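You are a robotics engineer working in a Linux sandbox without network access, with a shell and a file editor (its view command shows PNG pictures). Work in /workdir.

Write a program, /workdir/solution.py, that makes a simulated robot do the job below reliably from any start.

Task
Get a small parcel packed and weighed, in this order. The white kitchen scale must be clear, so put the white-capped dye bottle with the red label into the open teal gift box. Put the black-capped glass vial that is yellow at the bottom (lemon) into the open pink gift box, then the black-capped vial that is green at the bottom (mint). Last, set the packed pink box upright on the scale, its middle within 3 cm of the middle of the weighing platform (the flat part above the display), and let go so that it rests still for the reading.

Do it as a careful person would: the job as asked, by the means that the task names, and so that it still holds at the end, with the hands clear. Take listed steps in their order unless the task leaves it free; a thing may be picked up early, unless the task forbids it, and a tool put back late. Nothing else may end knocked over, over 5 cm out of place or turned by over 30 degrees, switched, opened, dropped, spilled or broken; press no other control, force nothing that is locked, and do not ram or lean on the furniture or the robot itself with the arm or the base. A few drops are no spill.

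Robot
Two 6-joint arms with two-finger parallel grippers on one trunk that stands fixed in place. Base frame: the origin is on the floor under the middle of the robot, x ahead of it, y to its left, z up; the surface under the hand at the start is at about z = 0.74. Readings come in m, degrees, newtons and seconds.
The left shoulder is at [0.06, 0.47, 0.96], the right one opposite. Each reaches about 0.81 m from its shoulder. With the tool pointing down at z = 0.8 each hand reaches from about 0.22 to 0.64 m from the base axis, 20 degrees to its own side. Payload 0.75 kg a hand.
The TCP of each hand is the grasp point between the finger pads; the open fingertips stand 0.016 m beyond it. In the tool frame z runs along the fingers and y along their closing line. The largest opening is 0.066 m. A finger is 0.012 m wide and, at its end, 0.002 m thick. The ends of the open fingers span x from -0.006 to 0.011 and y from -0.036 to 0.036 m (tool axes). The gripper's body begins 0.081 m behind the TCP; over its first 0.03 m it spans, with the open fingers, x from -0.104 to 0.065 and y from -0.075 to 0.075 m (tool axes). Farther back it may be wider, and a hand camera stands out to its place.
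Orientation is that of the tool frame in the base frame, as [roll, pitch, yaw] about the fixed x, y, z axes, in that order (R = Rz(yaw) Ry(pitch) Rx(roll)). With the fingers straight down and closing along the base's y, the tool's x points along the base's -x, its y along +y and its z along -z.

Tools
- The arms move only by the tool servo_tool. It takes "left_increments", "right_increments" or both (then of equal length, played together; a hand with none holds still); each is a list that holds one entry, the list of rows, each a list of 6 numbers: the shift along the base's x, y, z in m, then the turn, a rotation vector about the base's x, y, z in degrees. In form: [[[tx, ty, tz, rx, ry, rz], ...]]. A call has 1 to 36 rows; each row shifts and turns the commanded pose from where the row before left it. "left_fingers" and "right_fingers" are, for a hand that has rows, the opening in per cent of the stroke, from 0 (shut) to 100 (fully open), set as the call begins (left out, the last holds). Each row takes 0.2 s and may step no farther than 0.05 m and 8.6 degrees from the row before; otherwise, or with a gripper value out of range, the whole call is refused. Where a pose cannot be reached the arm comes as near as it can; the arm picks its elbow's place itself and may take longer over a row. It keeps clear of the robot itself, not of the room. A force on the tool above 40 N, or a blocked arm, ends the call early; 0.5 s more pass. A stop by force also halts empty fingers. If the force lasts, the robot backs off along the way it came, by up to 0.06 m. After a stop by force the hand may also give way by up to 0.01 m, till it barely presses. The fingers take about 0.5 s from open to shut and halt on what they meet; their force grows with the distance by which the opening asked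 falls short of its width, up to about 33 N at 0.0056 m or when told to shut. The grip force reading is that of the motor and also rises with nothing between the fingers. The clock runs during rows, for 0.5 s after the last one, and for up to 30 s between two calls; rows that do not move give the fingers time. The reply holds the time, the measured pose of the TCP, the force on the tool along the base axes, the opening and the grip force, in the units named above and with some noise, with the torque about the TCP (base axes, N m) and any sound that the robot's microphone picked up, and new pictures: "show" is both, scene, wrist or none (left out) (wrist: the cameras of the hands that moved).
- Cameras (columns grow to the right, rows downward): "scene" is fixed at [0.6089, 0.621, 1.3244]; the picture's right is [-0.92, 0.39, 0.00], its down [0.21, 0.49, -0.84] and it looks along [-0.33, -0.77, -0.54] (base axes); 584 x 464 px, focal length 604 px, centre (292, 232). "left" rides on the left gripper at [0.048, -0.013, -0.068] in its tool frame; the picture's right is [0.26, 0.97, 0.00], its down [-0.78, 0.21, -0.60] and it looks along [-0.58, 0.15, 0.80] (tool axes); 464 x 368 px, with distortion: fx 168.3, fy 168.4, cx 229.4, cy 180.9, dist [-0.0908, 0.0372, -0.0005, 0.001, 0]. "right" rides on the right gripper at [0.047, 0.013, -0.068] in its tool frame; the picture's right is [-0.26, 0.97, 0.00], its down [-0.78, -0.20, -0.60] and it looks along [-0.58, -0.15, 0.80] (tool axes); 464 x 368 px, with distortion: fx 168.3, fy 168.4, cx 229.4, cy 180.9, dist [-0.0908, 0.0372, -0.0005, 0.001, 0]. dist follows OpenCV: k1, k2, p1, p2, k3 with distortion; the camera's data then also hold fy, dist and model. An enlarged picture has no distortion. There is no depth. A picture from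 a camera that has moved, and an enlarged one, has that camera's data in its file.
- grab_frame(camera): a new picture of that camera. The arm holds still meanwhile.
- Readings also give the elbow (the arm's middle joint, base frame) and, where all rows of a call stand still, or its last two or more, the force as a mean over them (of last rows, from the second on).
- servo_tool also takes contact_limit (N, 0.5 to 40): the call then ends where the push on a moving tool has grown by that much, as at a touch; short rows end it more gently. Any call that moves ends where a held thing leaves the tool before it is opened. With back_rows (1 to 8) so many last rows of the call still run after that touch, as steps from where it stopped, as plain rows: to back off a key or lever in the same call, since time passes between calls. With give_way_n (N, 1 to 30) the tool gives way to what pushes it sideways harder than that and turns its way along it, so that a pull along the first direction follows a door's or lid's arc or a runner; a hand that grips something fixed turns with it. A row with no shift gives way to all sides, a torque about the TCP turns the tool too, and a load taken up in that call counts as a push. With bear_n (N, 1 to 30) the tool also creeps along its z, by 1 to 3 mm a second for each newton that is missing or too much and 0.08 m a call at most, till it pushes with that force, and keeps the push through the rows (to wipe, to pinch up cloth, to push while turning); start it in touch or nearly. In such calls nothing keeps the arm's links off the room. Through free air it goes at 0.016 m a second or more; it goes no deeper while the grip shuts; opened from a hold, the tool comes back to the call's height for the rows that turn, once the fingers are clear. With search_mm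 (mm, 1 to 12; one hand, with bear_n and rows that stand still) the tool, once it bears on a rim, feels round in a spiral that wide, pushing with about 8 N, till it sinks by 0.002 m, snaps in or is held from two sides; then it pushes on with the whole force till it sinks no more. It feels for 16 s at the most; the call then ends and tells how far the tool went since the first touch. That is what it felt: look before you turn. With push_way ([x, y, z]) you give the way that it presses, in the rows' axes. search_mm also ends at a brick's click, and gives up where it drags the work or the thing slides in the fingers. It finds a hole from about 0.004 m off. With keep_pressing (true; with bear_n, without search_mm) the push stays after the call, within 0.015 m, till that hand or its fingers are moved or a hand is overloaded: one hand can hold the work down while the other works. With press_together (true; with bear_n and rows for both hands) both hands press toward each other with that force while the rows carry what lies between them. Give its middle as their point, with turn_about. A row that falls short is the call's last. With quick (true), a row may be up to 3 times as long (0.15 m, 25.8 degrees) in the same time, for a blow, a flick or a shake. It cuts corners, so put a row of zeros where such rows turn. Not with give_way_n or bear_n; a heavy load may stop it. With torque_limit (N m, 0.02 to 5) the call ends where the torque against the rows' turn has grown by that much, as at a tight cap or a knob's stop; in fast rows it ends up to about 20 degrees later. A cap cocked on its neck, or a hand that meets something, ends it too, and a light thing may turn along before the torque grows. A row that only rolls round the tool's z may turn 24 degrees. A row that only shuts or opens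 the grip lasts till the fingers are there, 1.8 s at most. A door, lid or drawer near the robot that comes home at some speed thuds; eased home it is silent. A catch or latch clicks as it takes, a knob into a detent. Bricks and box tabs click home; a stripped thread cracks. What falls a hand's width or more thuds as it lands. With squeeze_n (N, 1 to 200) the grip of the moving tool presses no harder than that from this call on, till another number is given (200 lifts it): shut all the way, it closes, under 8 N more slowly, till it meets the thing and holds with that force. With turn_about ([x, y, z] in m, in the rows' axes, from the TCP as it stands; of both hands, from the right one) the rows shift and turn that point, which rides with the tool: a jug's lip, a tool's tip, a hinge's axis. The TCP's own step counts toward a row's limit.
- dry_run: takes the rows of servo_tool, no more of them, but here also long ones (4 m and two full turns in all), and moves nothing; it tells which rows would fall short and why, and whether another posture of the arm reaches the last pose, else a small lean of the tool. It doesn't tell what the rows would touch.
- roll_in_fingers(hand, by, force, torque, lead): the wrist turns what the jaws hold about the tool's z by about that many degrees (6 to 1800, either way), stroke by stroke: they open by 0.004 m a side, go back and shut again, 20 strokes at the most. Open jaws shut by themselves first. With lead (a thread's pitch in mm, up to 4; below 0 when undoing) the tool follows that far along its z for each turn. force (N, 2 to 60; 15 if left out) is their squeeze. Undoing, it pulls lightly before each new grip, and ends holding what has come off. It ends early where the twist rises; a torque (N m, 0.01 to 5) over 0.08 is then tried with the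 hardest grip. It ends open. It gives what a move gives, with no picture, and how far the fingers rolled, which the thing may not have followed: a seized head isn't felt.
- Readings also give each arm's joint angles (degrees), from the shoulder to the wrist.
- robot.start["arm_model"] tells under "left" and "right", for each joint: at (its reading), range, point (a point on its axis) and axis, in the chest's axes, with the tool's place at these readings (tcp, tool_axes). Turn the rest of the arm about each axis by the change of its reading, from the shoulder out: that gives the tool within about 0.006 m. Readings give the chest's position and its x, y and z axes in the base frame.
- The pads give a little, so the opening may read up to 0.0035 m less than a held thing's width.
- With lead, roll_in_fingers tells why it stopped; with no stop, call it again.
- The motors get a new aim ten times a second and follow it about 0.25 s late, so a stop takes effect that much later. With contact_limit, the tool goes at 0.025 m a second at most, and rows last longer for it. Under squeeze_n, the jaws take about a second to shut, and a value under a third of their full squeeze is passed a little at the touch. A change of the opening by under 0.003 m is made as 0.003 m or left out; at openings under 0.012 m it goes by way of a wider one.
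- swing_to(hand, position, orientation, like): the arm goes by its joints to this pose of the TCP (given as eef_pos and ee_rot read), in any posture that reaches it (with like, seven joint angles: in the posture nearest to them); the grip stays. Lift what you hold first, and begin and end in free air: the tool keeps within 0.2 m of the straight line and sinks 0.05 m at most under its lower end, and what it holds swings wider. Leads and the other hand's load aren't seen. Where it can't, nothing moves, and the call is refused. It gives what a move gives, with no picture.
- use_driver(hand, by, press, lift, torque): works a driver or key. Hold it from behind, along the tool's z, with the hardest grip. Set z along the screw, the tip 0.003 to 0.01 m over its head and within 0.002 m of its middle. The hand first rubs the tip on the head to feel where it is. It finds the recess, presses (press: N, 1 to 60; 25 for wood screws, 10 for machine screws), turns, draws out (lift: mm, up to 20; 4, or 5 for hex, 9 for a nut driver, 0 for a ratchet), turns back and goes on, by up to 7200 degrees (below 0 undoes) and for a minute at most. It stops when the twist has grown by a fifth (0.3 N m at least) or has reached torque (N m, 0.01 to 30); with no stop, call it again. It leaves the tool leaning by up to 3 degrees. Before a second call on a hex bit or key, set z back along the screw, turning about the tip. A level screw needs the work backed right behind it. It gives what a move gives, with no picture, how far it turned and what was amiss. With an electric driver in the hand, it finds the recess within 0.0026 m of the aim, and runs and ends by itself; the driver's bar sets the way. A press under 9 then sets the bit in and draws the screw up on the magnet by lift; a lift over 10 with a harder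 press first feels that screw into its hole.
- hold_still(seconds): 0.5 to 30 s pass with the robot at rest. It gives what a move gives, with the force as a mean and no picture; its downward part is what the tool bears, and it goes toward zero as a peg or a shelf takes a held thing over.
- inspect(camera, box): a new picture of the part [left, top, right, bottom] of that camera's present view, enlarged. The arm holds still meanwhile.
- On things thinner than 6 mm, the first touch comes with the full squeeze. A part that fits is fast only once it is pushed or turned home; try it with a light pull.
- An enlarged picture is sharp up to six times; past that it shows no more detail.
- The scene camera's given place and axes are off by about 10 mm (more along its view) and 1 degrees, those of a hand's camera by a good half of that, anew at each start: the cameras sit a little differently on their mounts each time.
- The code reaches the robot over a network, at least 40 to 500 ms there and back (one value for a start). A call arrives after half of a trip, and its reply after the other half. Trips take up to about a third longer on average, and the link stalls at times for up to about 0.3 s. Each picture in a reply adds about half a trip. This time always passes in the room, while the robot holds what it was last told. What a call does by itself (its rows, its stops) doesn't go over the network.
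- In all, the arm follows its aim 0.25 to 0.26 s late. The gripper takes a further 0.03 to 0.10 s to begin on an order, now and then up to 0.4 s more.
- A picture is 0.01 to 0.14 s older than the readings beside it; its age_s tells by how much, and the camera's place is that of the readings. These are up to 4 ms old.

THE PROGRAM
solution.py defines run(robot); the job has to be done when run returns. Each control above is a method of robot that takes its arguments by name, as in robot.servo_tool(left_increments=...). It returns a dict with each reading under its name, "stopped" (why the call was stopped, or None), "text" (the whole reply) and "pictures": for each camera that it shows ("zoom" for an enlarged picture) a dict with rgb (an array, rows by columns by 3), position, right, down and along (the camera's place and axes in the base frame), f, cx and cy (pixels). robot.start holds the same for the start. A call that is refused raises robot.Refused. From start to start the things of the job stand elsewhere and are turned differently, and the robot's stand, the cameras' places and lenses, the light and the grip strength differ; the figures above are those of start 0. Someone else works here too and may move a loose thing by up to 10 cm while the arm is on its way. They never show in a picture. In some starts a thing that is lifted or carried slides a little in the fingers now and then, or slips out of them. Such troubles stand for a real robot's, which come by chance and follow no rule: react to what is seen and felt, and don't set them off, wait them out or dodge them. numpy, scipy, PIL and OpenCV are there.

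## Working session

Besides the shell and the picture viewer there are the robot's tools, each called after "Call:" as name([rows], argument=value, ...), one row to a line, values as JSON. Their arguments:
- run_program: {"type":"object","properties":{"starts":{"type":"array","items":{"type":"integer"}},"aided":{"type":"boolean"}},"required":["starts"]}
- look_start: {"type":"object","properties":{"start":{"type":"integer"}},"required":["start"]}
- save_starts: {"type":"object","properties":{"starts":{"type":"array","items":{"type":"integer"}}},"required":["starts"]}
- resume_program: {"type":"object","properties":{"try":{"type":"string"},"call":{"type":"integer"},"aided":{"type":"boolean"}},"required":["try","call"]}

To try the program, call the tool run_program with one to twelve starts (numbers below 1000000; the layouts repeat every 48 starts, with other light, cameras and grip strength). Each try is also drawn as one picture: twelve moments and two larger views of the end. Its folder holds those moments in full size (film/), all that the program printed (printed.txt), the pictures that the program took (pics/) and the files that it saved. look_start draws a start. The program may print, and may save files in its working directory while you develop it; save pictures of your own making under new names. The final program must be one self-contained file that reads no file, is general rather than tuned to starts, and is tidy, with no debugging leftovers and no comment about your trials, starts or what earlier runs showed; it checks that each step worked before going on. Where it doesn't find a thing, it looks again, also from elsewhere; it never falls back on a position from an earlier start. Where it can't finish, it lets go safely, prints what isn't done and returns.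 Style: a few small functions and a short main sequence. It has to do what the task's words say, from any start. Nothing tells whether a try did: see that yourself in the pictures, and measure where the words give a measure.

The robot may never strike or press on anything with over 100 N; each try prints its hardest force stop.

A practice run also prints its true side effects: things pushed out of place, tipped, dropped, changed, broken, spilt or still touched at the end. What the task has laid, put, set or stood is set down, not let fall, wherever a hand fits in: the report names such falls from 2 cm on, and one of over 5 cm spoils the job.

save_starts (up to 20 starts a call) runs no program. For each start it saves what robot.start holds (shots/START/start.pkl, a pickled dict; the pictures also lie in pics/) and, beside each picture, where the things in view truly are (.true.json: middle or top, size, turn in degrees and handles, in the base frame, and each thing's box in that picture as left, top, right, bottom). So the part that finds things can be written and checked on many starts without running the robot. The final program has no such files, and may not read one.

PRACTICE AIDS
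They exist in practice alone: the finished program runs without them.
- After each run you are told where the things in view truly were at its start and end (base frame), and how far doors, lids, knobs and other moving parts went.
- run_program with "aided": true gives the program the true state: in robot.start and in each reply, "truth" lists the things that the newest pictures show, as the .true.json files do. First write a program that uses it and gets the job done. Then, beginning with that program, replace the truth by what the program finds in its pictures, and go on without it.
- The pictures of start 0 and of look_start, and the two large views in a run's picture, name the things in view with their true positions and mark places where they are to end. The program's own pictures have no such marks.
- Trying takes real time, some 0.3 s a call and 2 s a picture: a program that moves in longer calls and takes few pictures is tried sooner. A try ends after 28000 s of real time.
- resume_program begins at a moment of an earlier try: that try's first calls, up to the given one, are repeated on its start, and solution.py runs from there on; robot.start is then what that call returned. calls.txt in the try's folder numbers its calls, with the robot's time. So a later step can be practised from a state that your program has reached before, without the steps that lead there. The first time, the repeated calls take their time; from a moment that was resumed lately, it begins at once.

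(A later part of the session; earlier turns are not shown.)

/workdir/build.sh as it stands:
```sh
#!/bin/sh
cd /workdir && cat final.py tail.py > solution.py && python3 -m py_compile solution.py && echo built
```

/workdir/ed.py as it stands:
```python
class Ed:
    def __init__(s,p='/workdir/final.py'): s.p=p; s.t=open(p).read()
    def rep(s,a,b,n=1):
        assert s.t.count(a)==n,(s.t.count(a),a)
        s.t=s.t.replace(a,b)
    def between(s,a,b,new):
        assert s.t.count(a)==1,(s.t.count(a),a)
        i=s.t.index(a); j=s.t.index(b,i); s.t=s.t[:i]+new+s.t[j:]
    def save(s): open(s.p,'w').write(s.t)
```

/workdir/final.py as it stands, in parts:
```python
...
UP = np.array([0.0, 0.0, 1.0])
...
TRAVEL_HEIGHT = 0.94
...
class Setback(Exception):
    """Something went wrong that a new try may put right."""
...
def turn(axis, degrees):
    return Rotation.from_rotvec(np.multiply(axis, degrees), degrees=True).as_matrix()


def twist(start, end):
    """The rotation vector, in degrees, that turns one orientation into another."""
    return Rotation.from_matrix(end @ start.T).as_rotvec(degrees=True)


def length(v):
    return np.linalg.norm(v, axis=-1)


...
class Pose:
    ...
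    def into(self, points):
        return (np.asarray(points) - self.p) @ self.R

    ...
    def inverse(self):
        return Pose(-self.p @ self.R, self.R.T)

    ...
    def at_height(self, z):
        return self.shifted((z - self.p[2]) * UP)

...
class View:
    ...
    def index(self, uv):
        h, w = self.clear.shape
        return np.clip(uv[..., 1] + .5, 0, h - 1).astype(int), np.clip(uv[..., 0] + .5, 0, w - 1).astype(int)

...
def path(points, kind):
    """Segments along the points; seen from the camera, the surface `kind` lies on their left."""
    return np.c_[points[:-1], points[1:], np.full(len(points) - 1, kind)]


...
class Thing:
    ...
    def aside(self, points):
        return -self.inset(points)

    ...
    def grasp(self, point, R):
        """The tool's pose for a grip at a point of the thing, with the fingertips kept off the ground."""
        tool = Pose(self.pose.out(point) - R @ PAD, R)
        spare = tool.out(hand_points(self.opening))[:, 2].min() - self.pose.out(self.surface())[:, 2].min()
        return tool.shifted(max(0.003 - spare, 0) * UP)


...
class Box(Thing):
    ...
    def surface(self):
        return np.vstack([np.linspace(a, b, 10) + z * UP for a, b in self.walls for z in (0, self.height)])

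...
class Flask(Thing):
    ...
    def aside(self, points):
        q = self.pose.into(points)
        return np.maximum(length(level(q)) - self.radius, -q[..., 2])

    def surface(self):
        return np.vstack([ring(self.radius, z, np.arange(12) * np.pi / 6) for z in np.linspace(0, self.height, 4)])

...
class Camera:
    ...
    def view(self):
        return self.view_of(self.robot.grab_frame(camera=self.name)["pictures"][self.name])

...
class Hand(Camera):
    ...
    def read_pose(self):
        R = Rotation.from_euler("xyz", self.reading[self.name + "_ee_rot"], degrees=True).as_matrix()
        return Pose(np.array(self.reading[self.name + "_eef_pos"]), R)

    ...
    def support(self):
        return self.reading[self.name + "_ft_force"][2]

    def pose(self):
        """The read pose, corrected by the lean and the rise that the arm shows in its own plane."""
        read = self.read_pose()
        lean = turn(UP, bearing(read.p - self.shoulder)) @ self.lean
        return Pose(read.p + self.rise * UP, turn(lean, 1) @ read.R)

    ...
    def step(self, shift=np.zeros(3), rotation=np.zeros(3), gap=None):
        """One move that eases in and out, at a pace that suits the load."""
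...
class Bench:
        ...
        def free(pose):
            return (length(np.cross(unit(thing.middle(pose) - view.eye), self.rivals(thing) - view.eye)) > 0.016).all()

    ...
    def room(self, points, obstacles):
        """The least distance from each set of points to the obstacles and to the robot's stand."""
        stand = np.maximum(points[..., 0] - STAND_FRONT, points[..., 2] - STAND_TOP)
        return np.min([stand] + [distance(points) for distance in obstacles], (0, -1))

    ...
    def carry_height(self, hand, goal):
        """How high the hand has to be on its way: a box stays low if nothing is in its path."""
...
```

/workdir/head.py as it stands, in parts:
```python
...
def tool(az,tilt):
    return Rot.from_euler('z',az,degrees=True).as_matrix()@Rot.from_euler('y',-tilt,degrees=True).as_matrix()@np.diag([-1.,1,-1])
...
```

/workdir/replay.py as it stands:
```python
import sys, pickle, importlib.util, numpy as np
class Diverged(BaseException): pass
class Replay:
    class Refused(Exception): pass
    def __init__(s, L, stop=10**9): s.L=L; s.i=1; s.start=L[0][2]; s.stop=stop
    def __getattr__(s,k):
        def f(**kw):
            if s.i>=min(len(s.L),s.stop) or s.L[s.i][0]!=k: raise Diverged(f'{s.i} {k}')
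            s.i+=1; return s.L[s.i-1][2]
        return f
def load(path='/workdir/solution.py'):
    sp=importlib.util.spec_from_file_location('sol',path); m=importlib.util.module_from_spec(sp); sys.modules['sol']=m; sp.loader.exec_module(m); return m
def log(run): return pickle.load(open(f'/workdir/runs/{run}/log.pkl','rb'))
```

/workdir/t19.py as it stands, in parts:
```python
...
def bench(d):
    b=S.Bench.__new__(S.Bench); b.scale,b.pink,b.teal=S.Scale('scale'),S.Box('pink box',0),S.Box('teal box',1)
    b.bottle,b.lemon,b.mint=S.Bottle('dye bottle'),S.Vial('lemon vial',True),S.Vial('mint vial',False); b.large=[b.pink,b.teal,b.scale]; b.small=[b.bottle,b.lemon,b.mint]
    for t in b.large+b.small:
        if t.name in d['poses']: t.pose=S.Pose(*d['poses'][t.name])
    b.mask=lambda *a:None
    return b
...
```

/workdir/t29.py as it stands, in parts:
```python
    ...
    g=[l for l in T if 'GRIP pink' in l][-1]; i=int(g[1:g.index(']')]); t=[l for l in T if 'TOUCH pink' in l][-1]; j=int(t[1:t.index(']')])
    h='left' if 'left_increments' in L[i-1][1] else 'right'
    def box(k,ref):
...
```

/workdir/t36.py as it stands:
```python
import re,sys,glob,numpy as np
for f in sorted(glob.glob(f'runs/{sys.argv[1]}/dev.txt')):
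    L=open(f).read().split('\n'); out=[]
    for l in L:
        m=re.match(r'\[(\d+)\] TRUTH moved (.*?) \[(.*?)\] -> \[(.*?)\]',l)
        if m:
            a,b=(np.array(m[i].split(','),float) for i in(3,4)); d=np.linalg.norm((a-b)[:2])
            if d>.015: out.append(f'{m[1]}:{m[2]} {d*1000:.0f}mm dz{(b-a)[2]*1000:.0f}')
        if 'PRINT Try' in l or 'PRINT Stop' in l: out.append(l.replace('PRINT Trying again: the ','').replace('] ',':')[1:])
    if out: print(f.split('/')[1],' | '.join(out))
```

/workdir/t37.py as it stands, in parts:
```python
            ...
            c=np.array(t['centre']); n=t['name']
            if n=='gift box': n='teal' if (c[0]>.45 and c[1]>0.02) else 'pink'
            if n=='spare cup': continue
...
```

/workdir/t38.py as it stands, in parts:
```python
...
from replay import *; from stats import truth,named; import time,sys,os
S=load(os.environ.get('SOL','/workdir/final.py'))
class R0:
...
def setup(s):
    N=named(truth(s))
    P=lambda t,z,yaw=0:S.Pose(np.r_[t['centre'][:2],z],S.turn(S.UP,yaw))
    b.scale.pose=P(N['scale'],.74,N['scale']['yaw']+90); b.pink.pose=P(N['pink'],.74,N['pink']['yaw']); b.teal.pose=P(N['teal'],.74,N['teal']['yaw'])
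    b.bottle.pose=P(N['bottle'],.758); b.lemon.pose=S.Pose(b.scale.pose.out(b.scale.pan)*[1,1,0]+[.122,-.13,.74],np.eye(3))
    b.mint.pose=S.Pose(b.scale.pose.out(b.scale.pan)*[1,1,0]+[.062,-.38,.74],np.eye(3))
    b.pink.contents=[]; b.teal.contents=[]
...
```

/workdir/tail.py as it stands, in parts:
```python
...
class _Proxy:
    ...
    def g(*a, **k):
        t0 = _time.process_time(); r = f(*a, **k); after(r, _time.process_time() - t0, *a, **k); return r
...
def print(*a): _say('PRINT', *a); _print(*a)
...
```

```bash
cd /workdir && tr(){ awk -F'[][]' -v a=$2 -v b=$3 '$2>=a && $2<=b' runs/$1/dev.txt | cut -c1-150; }; python3 t36.py '016*'; grep -n 'TRUTH moved teal' runs/016_start64/dev.txt runs/016_start69/dev.txt; echo; n=$(grep "isn't where" runs/016_start72/dev.txt | head -1 | sed 's/^\[\([0-9]*\)\].*/\1/'); grep 'mint' runs/016_start72/dev.txt | grep -v PLACE | cut -c1-150 | head -50
```

```text
016_start0 119:pink box has slipped out
016_start66 58:lemon vial has slipped out | 106:mint vial has slipped out
016_start72 85:mint vial isn't where it was
runs/016_start64/dev.txt:260:[137] TRUTH moved teal box [0.583, 0.135, 0.788] -> [0.586, 0.141, 0.788] [0.74, 0.837] 0

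[6]  search mint vial 0.3 [0.76, 0.54, 0.45, 0.41] 0.4s
[7]  fit scene mint vial m0.98 s1.00 True [ 0.448 -0.261  0.737] err [28. 18. -2.] tilt [-1.1 -0.9] yaw-4
[7] SPOT scene mint vial m0.98 s1.00 [ 0.448 -0.261  0.737] [28. 18. -2.]
[75] PLAN mint vial right head-36 tilt0 0.3s
[80]  fit right mint vial m0.29 s0.98 None [ 0.417 -0.272  0.74 ] err [-3.  8.  2.] tilt [0.2 0.1] yaw-0
[80]  search mint vial 0.12 [0.69, 0.39, 0.27, 0.2] 0.1s
[81]  fit right mint vial m0.93 s1.00 None [ 0.418 -0.283  0.738] err [-2. -2. -0.] tilt [0.1 1.3] yaw-0
[81]  fit right mint vial m0.64 s1.00 None [ 0.373 -0.225  0.745] err [-47.  55.   7.] tilt [0.2 1. ] yaw0
[82]  fit right mint vial m0.22 s0.77 None [ 0.456 -0.179  0.74 ] err [ 36. 102.   2.] tilt [0.  0.5] yaw0
[82]  search mint vial 0.12 [0.67, 0.64, 0.6, 0.49] 0.7s
[83]  fit right mint vial m0.65 s1.00 False [ 0.37  -0.227  0.754] err [-22.  44. -14.] tilt [ 54.7 -17. ] yaw163
[84]  fit right mint vial m0.51 s1.00 False [ 0.456 -0.334  0.751] err [ 15. -33. -17.] tilt [-39.7  41.3] yaw134
[85]  fit right mint vial m0.44 s1.00 False [ 0.466 -0.323  0.751] err [ 21. -28. -17.] tilt [-49.   29.7] yaw149
[85] SPOT right mint vial None
[85] PRINT Trying again: the mint vial isn't where it was
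[87]  fit right mint vial m0.32 s1.00 None [ 0.417 -0.272  0.739] err [-3.  8.  1.] tilt [-0.2  0.1] yaw0
[87]  search mint vial 0.12 [0.69, 0.39, 0.27, 0.2] 0.1s
[88]  fit right mint vial m0.91 s1.00 None [ 0.418 -0.283  0.738] err [-2. -2. -1.] tilt [0.2 1.3] yaw0
[88]  fit right mint vial m0.66 s1.00 None [ 0.375 -0.226  0.745] err [-45.  55.   6.] tilt [0.1 1.2] yaw0
[89]  fit right mint vial m0.06 s0.60 None [ 0.451 -0.193  0.74 ] err [31. 87.  1.] tilt [ 0.  -0.1] yaw0
[89]  search mint vial 0.12 [0.67, 0.63, 0.59, 0.46] 0.7s
[90]  fit right mint vial m0.62 s0.50 False [ 0.37  -0.228  0.751] err [-22.  43. -17.] tilt [ 54.7 -17.1] yaw-17
[91]  fit right mint vial m0.53 s1.00 False [ 0.456 -0.333  0.752] err [ 16. -32. -16.] tilt [-40.3  40.7] yaw135
[92]  fit right mint vial m0.49 s1.00 False [ 0.464 -0.326  0.752] err [ 20. -29. -16.] tilt [-47.2  32.5] yaw146
[92]  search mint vial 0.3 [0.55, 0.36, 0.3, 0.28] 0.3s
[93]  fit right mint vial m0.93 s1.00 None [ 0.418 -0.283  0.738] err [-2. -2. -0.] tilt [0.1 1.4] yaw-0
[94]  fit right mint vial m0.29 s1.00 True [ 0.705 -0.397  0.74 ] err [ 285. -117.    2.] tilt [-0.1  0.1] yaw-0
[95]  fit right mint vial m0.10 s0.54 None [ 0.451 -0.186  0.74 ] err [31. 94.  2.] tilt [-0.  0.] yaw-0
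[95]  search mint vial 0.3 [0.63, 0.62, 0.59, 0.58] 2.5s
[96]  fit right mint vial m0.56 s1.00 False [ 0.438 -0.345  0.752] err [  8. -37. -16.] tilt [-21.   53.3] yaw112
[97]  fit right mint vial m0.54 s0.46 False [ 0.37  -0.227  0.75 ] err [-22.  43. -18.] tilt [ 53.9 -19.4] yaw-19
[98]  fit right mint vial m0.52 s1.00 False [ 0.444 -0.342  0.751] err [ 10. -36. -17.] tilt [-27.   50.5] yaw118
[98] SPOT right mint vial None
[100]  fit scene mint vial m1.00 s1.00 True [ 0.423 -0.275  0.732] err [ 2.  4. -7.] tilt [-1.9 -1.9] yaw-10
[100] SPOT scene mint vial m1.00 s1.00 [ 0.423 -0.275  0.732] [ 2.  4. -7.]
[100] PLAN mint vial right head72 tilt8 1.0s
[105]  fit right mint vial m0.98 s1.00 None [ 0.423 -0.281  0.739] err [ 3. -0.  0.] tilt [-0.2  0.4] yaw-0
[105] SPOT right mint vial m0.98 s1.00 [ 0.423 -0.281  0.739] [ 3. -0.  0.]
[105] PLAN mint vial right head72 tilt12 0.8s
[109]  fit right mint vial m0.98 s0.96 True [ 0.423 -0.28   0.738] err [ 3.  0. -0.] tilt [-0.1  0.3] yaw-0
[109] SPOT right mint vial m0.98 s0.96 [ 0.423 -0.28   0.738] [ 3.  0. -0.]
[112]  fit right mint vial m1.00 s1.00 True [ 0.423 -0.28   0.737] err [ 3.  1. -1.] tilt [0.3 0.9] yaw-0
[112] SPOT right mint vial m1.00 s1.00 [ 0.423 -0.28   0.737] [ 3.  1. -1.]
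[114] GRIP mint vial 0.0177 [ 3.7 -1.7  8.2]
[127] TOUCH mint vial [-1.2  0.1 -3. ]
[132]  fit right mint vial m0.92 s1.00 True [ 0.374 -0.178  0.741] err [ 4.  0. -2.] tilt [-0.3  0.4] yaw-2
[132] SPOT right mint vial m0.92 s1.00 [ 0.374 -0.178  0.741] [ 4.  0. -2.]
[148] TRUTH moved mint vial [0.369, -0.178, 0.772] -> [0.372, -0.179, 0.772] [0.744, 0.8] 0
```

```bash
cd /workdir && python3 mkset.py 016_start72 && python3 t34.py mint_vial:016_start72:80; awk -F'[][]' '$2>=122 && $2<=148' runs/016_start64/dev.txt | grep -v ' fit ' | cut -c1-150
```

```text
016_start72 94 173 173
[122] SPOT left pink box m0.88 s0.51 [ 0.402 -0.123  0.738] [  2. -11.  -2.]
[122] SPOT left teal box m0.94 s0.59 [0.584 0.127 0.738] [ 0. -7. -1.]
[122] SPOT left scale m0.87 s0.59 [0.388 0.14  0.738] [ -2. -10.  -2.]
[123]   mv l [ -64.6 -138.    10.5] 95d  -> [341.3 -50.9 940. ] F [-13.  18.  -4.] gap 0.0402 t149 
[124]   mv l [-1.  -0.4  2.9] 5d  -> [341.2 -53.  926.3] F [ 14. -19.  -1.] gap 0.0402 t150 
[125]   mv l [-0.9  1.7 16.6] 2d  -> [341.  -51.9 940.7] F [ 14. -19.   0.] gap 0.0402 t151 
[126]   mv l [0. 0. 0.] 0d 51.515151515151516 -> [340.  -51.3 940.4] F [ 6. -9. -4.] gap 0.0342 t152 
[127] SPOT left pink box m0.85 s0.95 [ 0.398 -0.115  0.741] [-2. -4.  2.]
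[127] PLAN pink box left head-90 tilt36 0.0s
[128]   mv l [ -7.2 -63.1   2.5] 5d  -> [ 332.9 -111.3  960.4] F [-11.  20.  -2.] gap 0.0342 t153 
[129]   mv l [ -0.1  -3.1 -56.7] 2d  -> [ 333.1 -118.4  911.2] F [ 3. -6.  5.] gap 0.0342 t154 
[130]   mv l [-0.3  4.  -9.5] 1d  -> [ 331.1 -114.2  900.7] F [ 4. -5.  6.] gap 0.0342 t155 
[131] SPOT left pink box m0.88 s0.61 [ 0.396 -0.118  0.742] [-4. -7.  2.]
[132]   mv l [ -0.   -1.5 -31.3] 0d  -> [ 333.  -114.   870.3] F [ 4. -4.  6.] gap 0.0342 t156 
[133] SPOT left pink box m0.81 s0.61 [ 0.395 -0.119  0.742] [-4. -7.  2.]
[134]   mv l [ -1.7  -2.4 -30.5] 0d  -> [ 331.8 -116.7  839.2] F [ 3. -3.  6.] gap 0.0342 t157 
[135]   mv l [0. 0. 0.] 0d 0.0 -> [ 331.5 -117.1  837.9] F [ 6. -7.  6.] gap 0.0022 t158 
[135] GRIP pink box 0.0022 [ 3.6 -0.2  7.6]
[135] PLACE pink box 0.29 [0.403 0.075 0.85 ] head-0 fall 0
[135] CARRY 0.885
[136]   mv l [ 0.   0.  77.7] 0d  -> [ 328.7 -112.4  878.7] F [ -0.   4. -10.] gap 0.0022 t161 
[137] TRUTH moved dye bottle [0.57, 0.142, 0.778] -> [0.573, 0.147, 0.778] [0.744, 0.812] 0
[137] TRUTH moved teal box [0.583, 0.135, 0.788] -> [0.586, 0.141, 0.788] [0.74, 0.837] 0
[137]   mv l [ 74.7 187.    8.9] 90d  -> [402.1  69.5 914.7] F [-3.  6. -4.] gap 0.0022 t169 
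[138]   mv l [  1.3   5.1 -27.1] 8d  -> [405.2  74.1 885.3] F [  5. -14.  -3.] gap 0.0022 t171 
[140] SPOT scene scale m0.88 s0.39 [0.387 0.141 0.742] [-3. -9.  2.]
[140] PLACE pink box 0.27 [0.403 0.075 0.85 ] head-0 fall 0
[141]   mv l [-1.8  0.5 -7.7] 1d  -> [402.4  75.4 876.2] F [  7. -14.  -4.] gap 0.0022 t172 
[142]   mv l [ 0.  0. -3.] 0d  -> [402.6  75.  876.2] F [  6. -12.  -1.] gap 0.0022 t173 
[143]   mv l [ 0.  0. -3.] 0d  -> [403.1  74.2 876.3] F [  4. -10.  -0.] gap 0.0022 t174 
[144]   mv l [ 0.  0. -3.] 0d  -> [403.4  73.4 876.4] F [ 4. -7.  1.] gap 0.0022 t174 
[145]   mv l [ 0.  0. -3.] 0d  -> [404.3  73.3 876.7] F [ 3. -8.  3.] gap 0.0022 t175 
[145] TOUCH pink box [ 0.9 -1.3 24.1]
[146] TRUTH moved lemon vial [0.412, 0.151, 0.804] -> [0.413, 0.15, 0.79] [0.762, 0.818] 1
[146] TRUTH moved pink box [0.418, 0.154, 0.822] -> [0.421, 0.153, 0.806] [0.758, 0.855] 0
[146] TRUTH moved mint vial [0.42, 0.186, 0.805] -> [0.421, 0.186, 0.79] [0.762, 0.817] 0
[146]   mv l [0. 0. 0.] 0d 30.606060606060606 -> [404.6  73.4 876.5] F [ 0. -4.  4.] gap 0.0202 t176 
[147]   mv l [ 0.   0.  94.4] 0d  -> [403.5  75.1 952.5] F [ -2.   2. -10.] gap 0.0202 t178 
[148]   mv l [-0.1 -0.5 -9.6] 36d  -> [402.8  73.5 961.1] F [-17.  19.  -6.] gap 0.0202 t180 
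```

View /workdir/v/w.png

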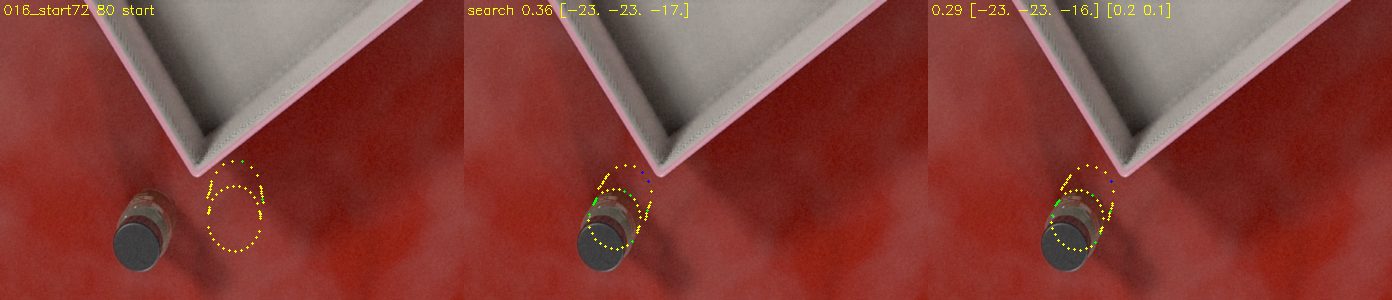

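```bash
cd /workdir && cat > t39.py <<'E'
import re,sys,glob,numpy as np
rows=[]
for f in sorted(glob.glob(f'runs/{sys.argv[1]}/dev.txt')):
    L=open(f).read().split('\n'); mv=[]
    for i,l in enumerate(L):
        m=re.match(r'\[(\d+)\]   mv (\w) \[(.*?)\].*-> \[(.*?)\] F \[(.*?)\]',l)
        if m: mv.append((np.array(m[3].split(),float),float(m[4].split()[2]),float(m[5].split()[2])))
        m=re.match(r'\[(\d+)\] TOUCH (.*) \[(.*?)\]',l)
        if m:
            k=len(mv)
            while np.allclose(mv[k-1][0],[0,0,-3]): k-=1
            drop=0
            for l2 in L[i+1:i+6]:
                t=re.match(rf'\[{int(m[1])+1}\] TRUTH moved {m[2]} \[(.*?)\] -> \[(.*?)\]',l2)
                if t: drop=(float(t[1].split(',')[2])-float(t[2].split(',')[2]))*1000
            h=float(m[3].split()[2]); z=mv[-1][1]
            rows.append((drop,h,m[2],f.split('/')[1],' '.join(f'{a[1]-z+h:.0f}/{a[2]:.0f}' for a in mv[k-1:][-8:]),mv[-1][2]))
for n in('dye bottle','lemon vial','mint vial','pink box'):
    R=[r for r in rows if r[2]==n]; print(n,len(R),'drop',np.percentile([r[0] for r in R],[50,90,100]).round(0),'height',np.percentile([r[1] for r in R],[0,10,50,90,100]).round(0),'force',np.percentile([r[5] for r in R],[0,10,50,90,100]))
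for r in sorted(rows,key=lambda r:-r[0]):
    if r[0]>6.5 or r[1]>5 or r[5]<6: print(f'{r[0]:.0f}',*r[1:5])
E
python3 t39.py '01[2-6]*'
```

```text
dye bottle 58 drop [0. 0. 1.] height [-2. -1.  0.  2.  8.] force [ 5.   6.7  9.  11.  14. ]
lemon vial 56 drop [0. 0. 4.] height [-6. -4. -3. -1.  7.] force [ 4.  6.  8. 10. 14.]
mint vial 58 drop [0. 0. 0.] height [-6. -5. -3. -1. -0.] force [ 7.  8. 11. 13. 16.]
pink box 60 drop [ 0.  2. 16.] height [-4. -3.  0.  4. 24.] force [ 3.  8. 13. 19. 23.]
16 24.1 pink box 016_start64 24/-4 24/-1 24/-0 24/1 24/3
4 1.9 lemon vial 016_start20 16/3 14/4 11/6 8/4 5/5 2/5 2/4
1 5.8 dye bottle 015_start59 10/4 8/5 7/5 6/8 6/8 6/9 6/11
0 0.1 dye bottle 012_start11 11/3 6/4 3/5 0/4 0/5
0 5.1 dye bottle 012_start28 13/3 10/4 6/4 6/7 5/8 5/10 5/11
0 7.8 dye bottle 014_start51 13/6 10/6 9/9 8/11 8/12 8/14
0 9.4 pink box 015_start59 15/3 13/6 12/7 12/7 11/8 9/12 9/11 9/14
0 6.0 pink box 015_start63 15/5 12/5 10/6 8/8 8/9 6/10 6/12 6/16
0 -0.8 lemon vial 016_start0 8/2 6/4 2/4 -1/3 -1/5
0 6.7 lemon vial 016_start65 11/3 7/5 7/7 7/8 7/10 7/12
0 10.4 pink box 016_start66 12/3 12/4 12/6 11/7 11/10 11/10 10/10 10/11
0 11.7 pink box 016_start71 21/6 18/7 16/7 15/8 13/11 12/14 12/19 12/21
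```

```bash
cd /workdir && grep -L CARRY runs/01[2-6]*/dev.txt | tr '\n' ' '; echo; cat > t40.py <<'E'
# room of the low sweep, from the true poses at the box's grip and the logged goal
import re,sys,glob,numpy as np
from replay import *
S=load('/workdir/final.py'); from scipy.spatial.transform import Rotation as Ro
out=[]
for f in sorted(glob.glob('runs/01[2-6]*/dev.txt')):
    run=f.split('/')[1]; T=open(f).read().split('\n'); c=[l for l in T if 'CARRY' in l]
    if not c: continue
    i=int(c[-1][1:c[-1].index(']')]); L=log(run); h='left' if 'left_increments' in L[i-1][1] else 'right'
    P=lambda r:S.Pose(np.array(r[h+'_eef_pos']),Ro.from_euler('xyz',r[h+'_ee_rot'],degrees=True).as_matrix())
    def boxes(k):
        for j in range(k,0,-1):
            b=[t for t in L[j][2].get('truth') or [] if t['name']=='gift box']
            if len(b)==2: return sorted(b,key=lambda t:t['centre'][0]+t['centre'][1])
    pk,tl=boxes(i-1); yaw=lambda t:t.get('yaw',0)
    B=lambda t:S.Pose(np.r_[t['centre'][:2],.74],S.turn(S.UP,yaw(t)))
    teal=S.Box('t',1); teal.pose=B(tl); a=P(L[i-1][2]); hold=a.inverse()*B(pk)
    j=next(k for k in range(i,len(L)) if L[k][0]=='grab_frame'); g=P(L[j-1][2])
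    way=[S.Pose(a.p+s*(g.p-a.p),S.turn(S.twist(a.R,g.R),s)@a.R) for s in np.linspace(0,1,21)]
    r=[teal.aside((w*hold).out(teal.surface())).min() for w in way]
    end=boxes(len(L)-1)[1]
    out.append((min(r)*1000,run,f'at {np.argmin(r)/20:.2f} turn {S.length(S.twist(a.R,g.R)):.0f} teal moved {np.linalg.norm(np.array(end["centre"])-tl["centre"])*1000:.0f}'))
for o in sorted(out)[:14]: print(f'{o[0]:.0f}',*o[1:])
print(len(out))
E
python3 t40.py; awk -F'[][]' '$2>=116 && $2<=124' runs/016_start0/dev.txt | grep -v ' fit ' | cut -c1-170
```

```text
15 016_start16 at 0.60 turn 91 teal moved 0
16 016_start64 at 0.60 turn 91 teal moved 7
20 015_start61 at 1.00 turn 40 teal moved 0
23 012_start16 at 0.00 turn 1 teal moved 0
29 013_start37 at 1.00 turn 50 teal moved 0
33 012_start13 at 0.85 turn 39 teal moved 0
35 014_start45 at 0.90 turn 80 teal moved 0
37 014_start50 at 0.95 turn 71 teal moved 0
40 015_start56 at 1.00 turn 10 teal moved 0
43 015_start55 at 1.00 turn 10 teal moved 0
43 016_start72 at 1.00 turn 60 teal moved 0
43 013_start39 at 0.50 turn 20 teal moved 0
43 016_start20 at 1.00 turn 70 teal moved 0
43 014_start51 at 1.00 turn 10 teal moved 0
58
[116]   mv l [  0.3  -0.5 -24.4] 0d  -> [280.7 -78.8 833.8] F [ 4. -6.  6.] gap 0.0337 t180 
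[117]   mv l [0. 0. 0.] 0d 0.0 -> [281.  -78.7 832.4] F [-0.  1.  6.] gap 0.0022 t182 
[117] GRIP pink box 0.0022 [ 2.7 -1.4  9.4]
[117] PLACE pink box 0.09 [0.295 0.147 0.854] head-86 fall 0
[117] CARRY 0.889
[118]   mv l [ 0.   0.  83.8] 0d  -> [279.2 -75.5 882.5] F [ -1.   2. -11.] gap 0.0019 t185 
[119]   mv l [ 15.7 222.4   5.7] 20d  -> [296.3 125.4 912.6] F [ 0.  2. -0.] gap 0.0 t192 stopped in row 27 (left hand): the held thing left the tool; the commanded pose 
[119] PRINT Trying again: the pink box has slipped out
[120]   mv l [ 0.   0.  54.5] 0d  -> [294.8 124.9 953.7] F [  0.   1. -10.] gap 0.0 t193 
[121] SPOT left scale m0.93 s0.33 [0.343 0.152 0.741] [3. 2. 1.]
[121] SPOT left pink box m0.87 s0.72 [0.368 0.124 0.76 ] [4. 0. 2.]
[121] PLAN pink box left head-82 tilt0 0.1s
[122]   mv l [  1.8  14.8 -14.6] 20d  -> [298.4 140.1 954.9] F [-9. 14. -4.] gap 0.0 t196 
[123] SPOT left pink box m0.82 s0.59 [0.367 0.125 0.758] [4. 1. 0.]
[123] SPOT left scale m0.94 s0.66 [0.342 0.152 0.741] [2. 1. 1.]
[124]   mv l [  5.  -29.1 -15.8] 2d  -> [303.7 111.7 940. ] F [-10.  14.  -3.] gap 0.0 t198 
```

```bash
cd /workdir && python3 - <<'E'
from ed import Ed
e=Ed()
e.between('''        stalls = 0
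        for _ in range(20):''','''        raise Setback(f"nothing bears''','''        stalls = 0
        for _ in range(25):
            before = self.pose().p[2]
            self.step(-0.003 * UP)
            # Till the arm pushes down, it's only the friction in its joints that holds it up.
            stalls = stalls + 1 if before - self.pose().p[2] < 0.001 and self.support() > 4 else 0
            if stalls and (before < goal.p[2] + 0.003 or self.support() + 2 * stalls > 17):
                return
''')
e.between('''    def carry_height(self, hand, goal):''','''

# ---------------------------------------------------------------- the steps''','''    def carry_height(self, thing, start, goal):
        """How high the hand has to be between two poses: a box stays low if nothing is near its path."""
        if thing in self.small:
            return TRAVEL_HEIGHT
        low, held = max(start.p[2], goal.p[2]) + 0.035, start.into(thing.pose.out(thing.surface()))
        way = [Pose(start.p + s * (goal.p - start.p), turn(twist(start.R, goal.R), s) @ start.R) for s in np.linspace(0, 1, 13)]
        swept = np.vstack([pose.at_height(low).out(held) for pose in way])
        obstacles = self.obstacles((start.p + goal.p) / 2, thing, self.scale, *thing.contents)
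        return low if self.room(swept, obstacles) > 0.02 else TRAVEL_HEIGHT + 0.015
''')
e.rep('''    height = bench.carry_height(hand, goal)''','''    height = bench.carry_height(thing, hand.taken_at, goal)''')
e.rep('''                if cost + more < least:
                    least, plan = cost + more, (hand, point, tool.R, goal)
''','''                more += 0.4 if goal and self.carry_height(thing, tool, goal) > TRAVEL_HEIGHT else 0
                if cost + more < least:
                    least, plan = cost + more, (hand, point, tool.R, goal)
''')
e.rep('''                        if fit.marks and fit.match > 0.55 and fit.worth > 0.42 and free(fit.pose):
                            yield fit
''','''                        if telling(fit) and free(fit.pose):
                            yield fit
''')
e.rep('''        """Fits in these areas in which the thing's own marks show, and that no other thing accounts for."""
''','''        """Fits in these areas that tell of this very thing, and that no other thing accounts for."""
        def telling(fit):
            if fit.marks is None:
                return thing.pose and thing in self.small and fit.worth > 0.85
            return fit.marks and fit.match > 0.55 and fit.worth > 0.42

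''')
e.save()
E
./build.sh; cat > t41.py <<'E'
import sys; sys.argv=['x']
from t38 import *
for s in range(48):
    setup(s); b.bottle.pose=b.teal.pose; b.lemon.pose=b.mint.pose=b.pink.pose; b.pink.contents=[b.lemon,b.mint]
    hand,pt,R,goal=b.plan(b.pink,b.scale,b.hands); tool=b.pink.grasp(pt,R)
    print(s,hand.name[0],f't{np.degrees(np.arccos(min(1,-R[2,2]))):.0f} turn{S.length(S.twist(R,goal.R)):.0f} h{b.carry_height(b.pink,tool,goal):.3f}',end=' | ')
E
python3 t41.py
```

```text
built
0 l t20 turn20 h0.886 | 1 l t28 turn90 h0.885 | 2 l t32 turn10 h0.885 | 3 l t8 turn10 h0.885 | 4 l t32 turn30 h0.885 | 5 l t28 turn40 h0.885 | 6 l t16 turn60 h0.886 | 7 r t32 turn90 h0.885 | 8 l t24 turn20 h0.886 | 9 l t16 turn30 h0.886 | 10 l t16 turn0 h0.886 | 11 l t32 turn60 h0.885 | 12 l t12 turn40 h0.885 | 13 l t16 turn40 h0.886 | 14 l t16 turn0 h0.886 | 15 l t24 turn50 h0.886 | 16 l t32 turn90 h0.955 | 17 l t0 turn20 h0.885 | 18 r t36 turn90 h0.885 | 19 l t28 turn70 h0.885 | 20 l t28 turn70 h0.885 | 21 l t24 turn70 h0.955 | 22 l t4 turn10 h0.885 | 23 l t20 turn20 h0.886 | 24 r t24 turn60 h0.886 | 25 l t16 turn20 h0.886 | 26 l t32 turn60 h0.885 | 27 l t16 turn10 h0.886 | 28 l t32 turn70 h0.885 | 29 l t32 turn0 h0.885 | 30 l t20 turn30 h0.886 | 31 l t12 turn20 h0.885 | 32 l t28 turn30 h0.885 | 33 l t28 turn30 h0.955 | 34 l t20 turn20 h0.886 | 35 l t24 turn30 h0.955 | 36 l t8 turn0 h0.885 | 37 l t16 turn50 h0.955 | 38 r t32 turn100 h0.885 | 39 l t8 turn20 h0.885 | 40 l t32 turn70 h0.885 | 41 l t16 turn10 h0.955 | 42 l t8 turn0 h0.885 | 43 l t16 turn0 h0.886 | 44 r t28 turn70 h0.885 | 45 l t32 turn80 h0.885 | 46 l t24 turn40 h0.955 | 47 l t16 turn10 h0.955 | 
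```

```bash
cd /workdir && cat > t42.py <<'E'
import sys; sys.argv=['x']
from t38 import *
for s in (16,21,33,35,37,41,46,47):
    setup(s); b.bottle.pose=b.teal.pose; b.lemon.pose=b.mint.pose=b.pink.pose; b.pink.contents=[b.lemon,b.mint]; th=b.pink
    hand,pt,R,goal=b.plan(b.pink,b.scale,b.hands); start=b.pink.grasp(pt,R)
    low, held = max(start.p[2], goal.p[2]) + 0.035, start.into(th.pose.out(th.surface()))
    way = [S.Pose(start.p + s * (goal.p - start.p), S.turn(S.twist(start.R, goal.R), s) @ start.R) for s in np.linspace(0, 1, 13)]
    sw=np.array([p.at_height(low).out(held) for p in way])
    print(s,'stand',(b.room(sw,[])*1000).round().astype(int),'teal',(b.teal.aside(sw).min(1)*1000).round().astype(int))
E
python3 t42.py
```

```text
16 stand [152 154 152 150 148 146 146 146 147 149 151 155 160] teal [127 100  79  71  64  52  34  11  12  16  22  30  40]
21 stand [ 17  17  18  21  24  29  35  43  52  62  74  88 103] teal [242 230 219 207 196 184 171 157 142 126 111  94  72]
33 stand [ -1   7  15  23  32  40  50  59  69  79  89  99 110] teal [249 229 210 192 175 159 144 130 116 101  86  70  56]
35 stand [12 15 18 21 24 28 32 36 41 45 50 56 61] teal [182 167 153 140 129 118 109 101  94  89  85  82  81]
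37 stand [ -1   4   9  16  23  31  39  49  59  69  80  92 104] teal [206 193 178 159 137 113  91  71  59  52  46  39  34]
41 stand [ 12  20  27  35  43  51  59  67  75  83  91  99 107] teal [202 187 172 159 146 136 127 122 118 114 109 104  98]
46 stand [18 19 20 21 23 25 28 32 36 40 45 50 56] teal [162 149 137 126 115 105  96  88  81  75  70  67  66]
47 stand [ 16  23  30  37  44  52  59  66  73  80  88  95 102] teal [245 223 200 178 157 135 115  95  77  63  55  53  51]
```

```bash
cd /workdir && python3 - <<'E'
from ed import Ed
e=Ed()
e.rep('''a box stays low if nothing is near its path."""''','''a box stays low if it doesn't close in on anything."""''')
e.between('''        swept = np.vstack([pose.at_height(low)''','''

# ---------------------------------------------------------------- the steps''','''        room = self.room(np.array([pose.at_height(low).out(held) for pose in way]),
                         self.obstacles((start.p + goal.p) / 2, thing, self.scale, *thing.contents))
        return low if (room[1:] > np.minimum(room[:-1] - 0.001, 0.02)).all() else TRAVEL_HEIGHT + 0.015
''')
e.save()
E
./build.sh; python3 t41.py | tr '|' '\n' | grep h0.9
```

```text
built
 16 l t32 turn90 h0.955 
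```

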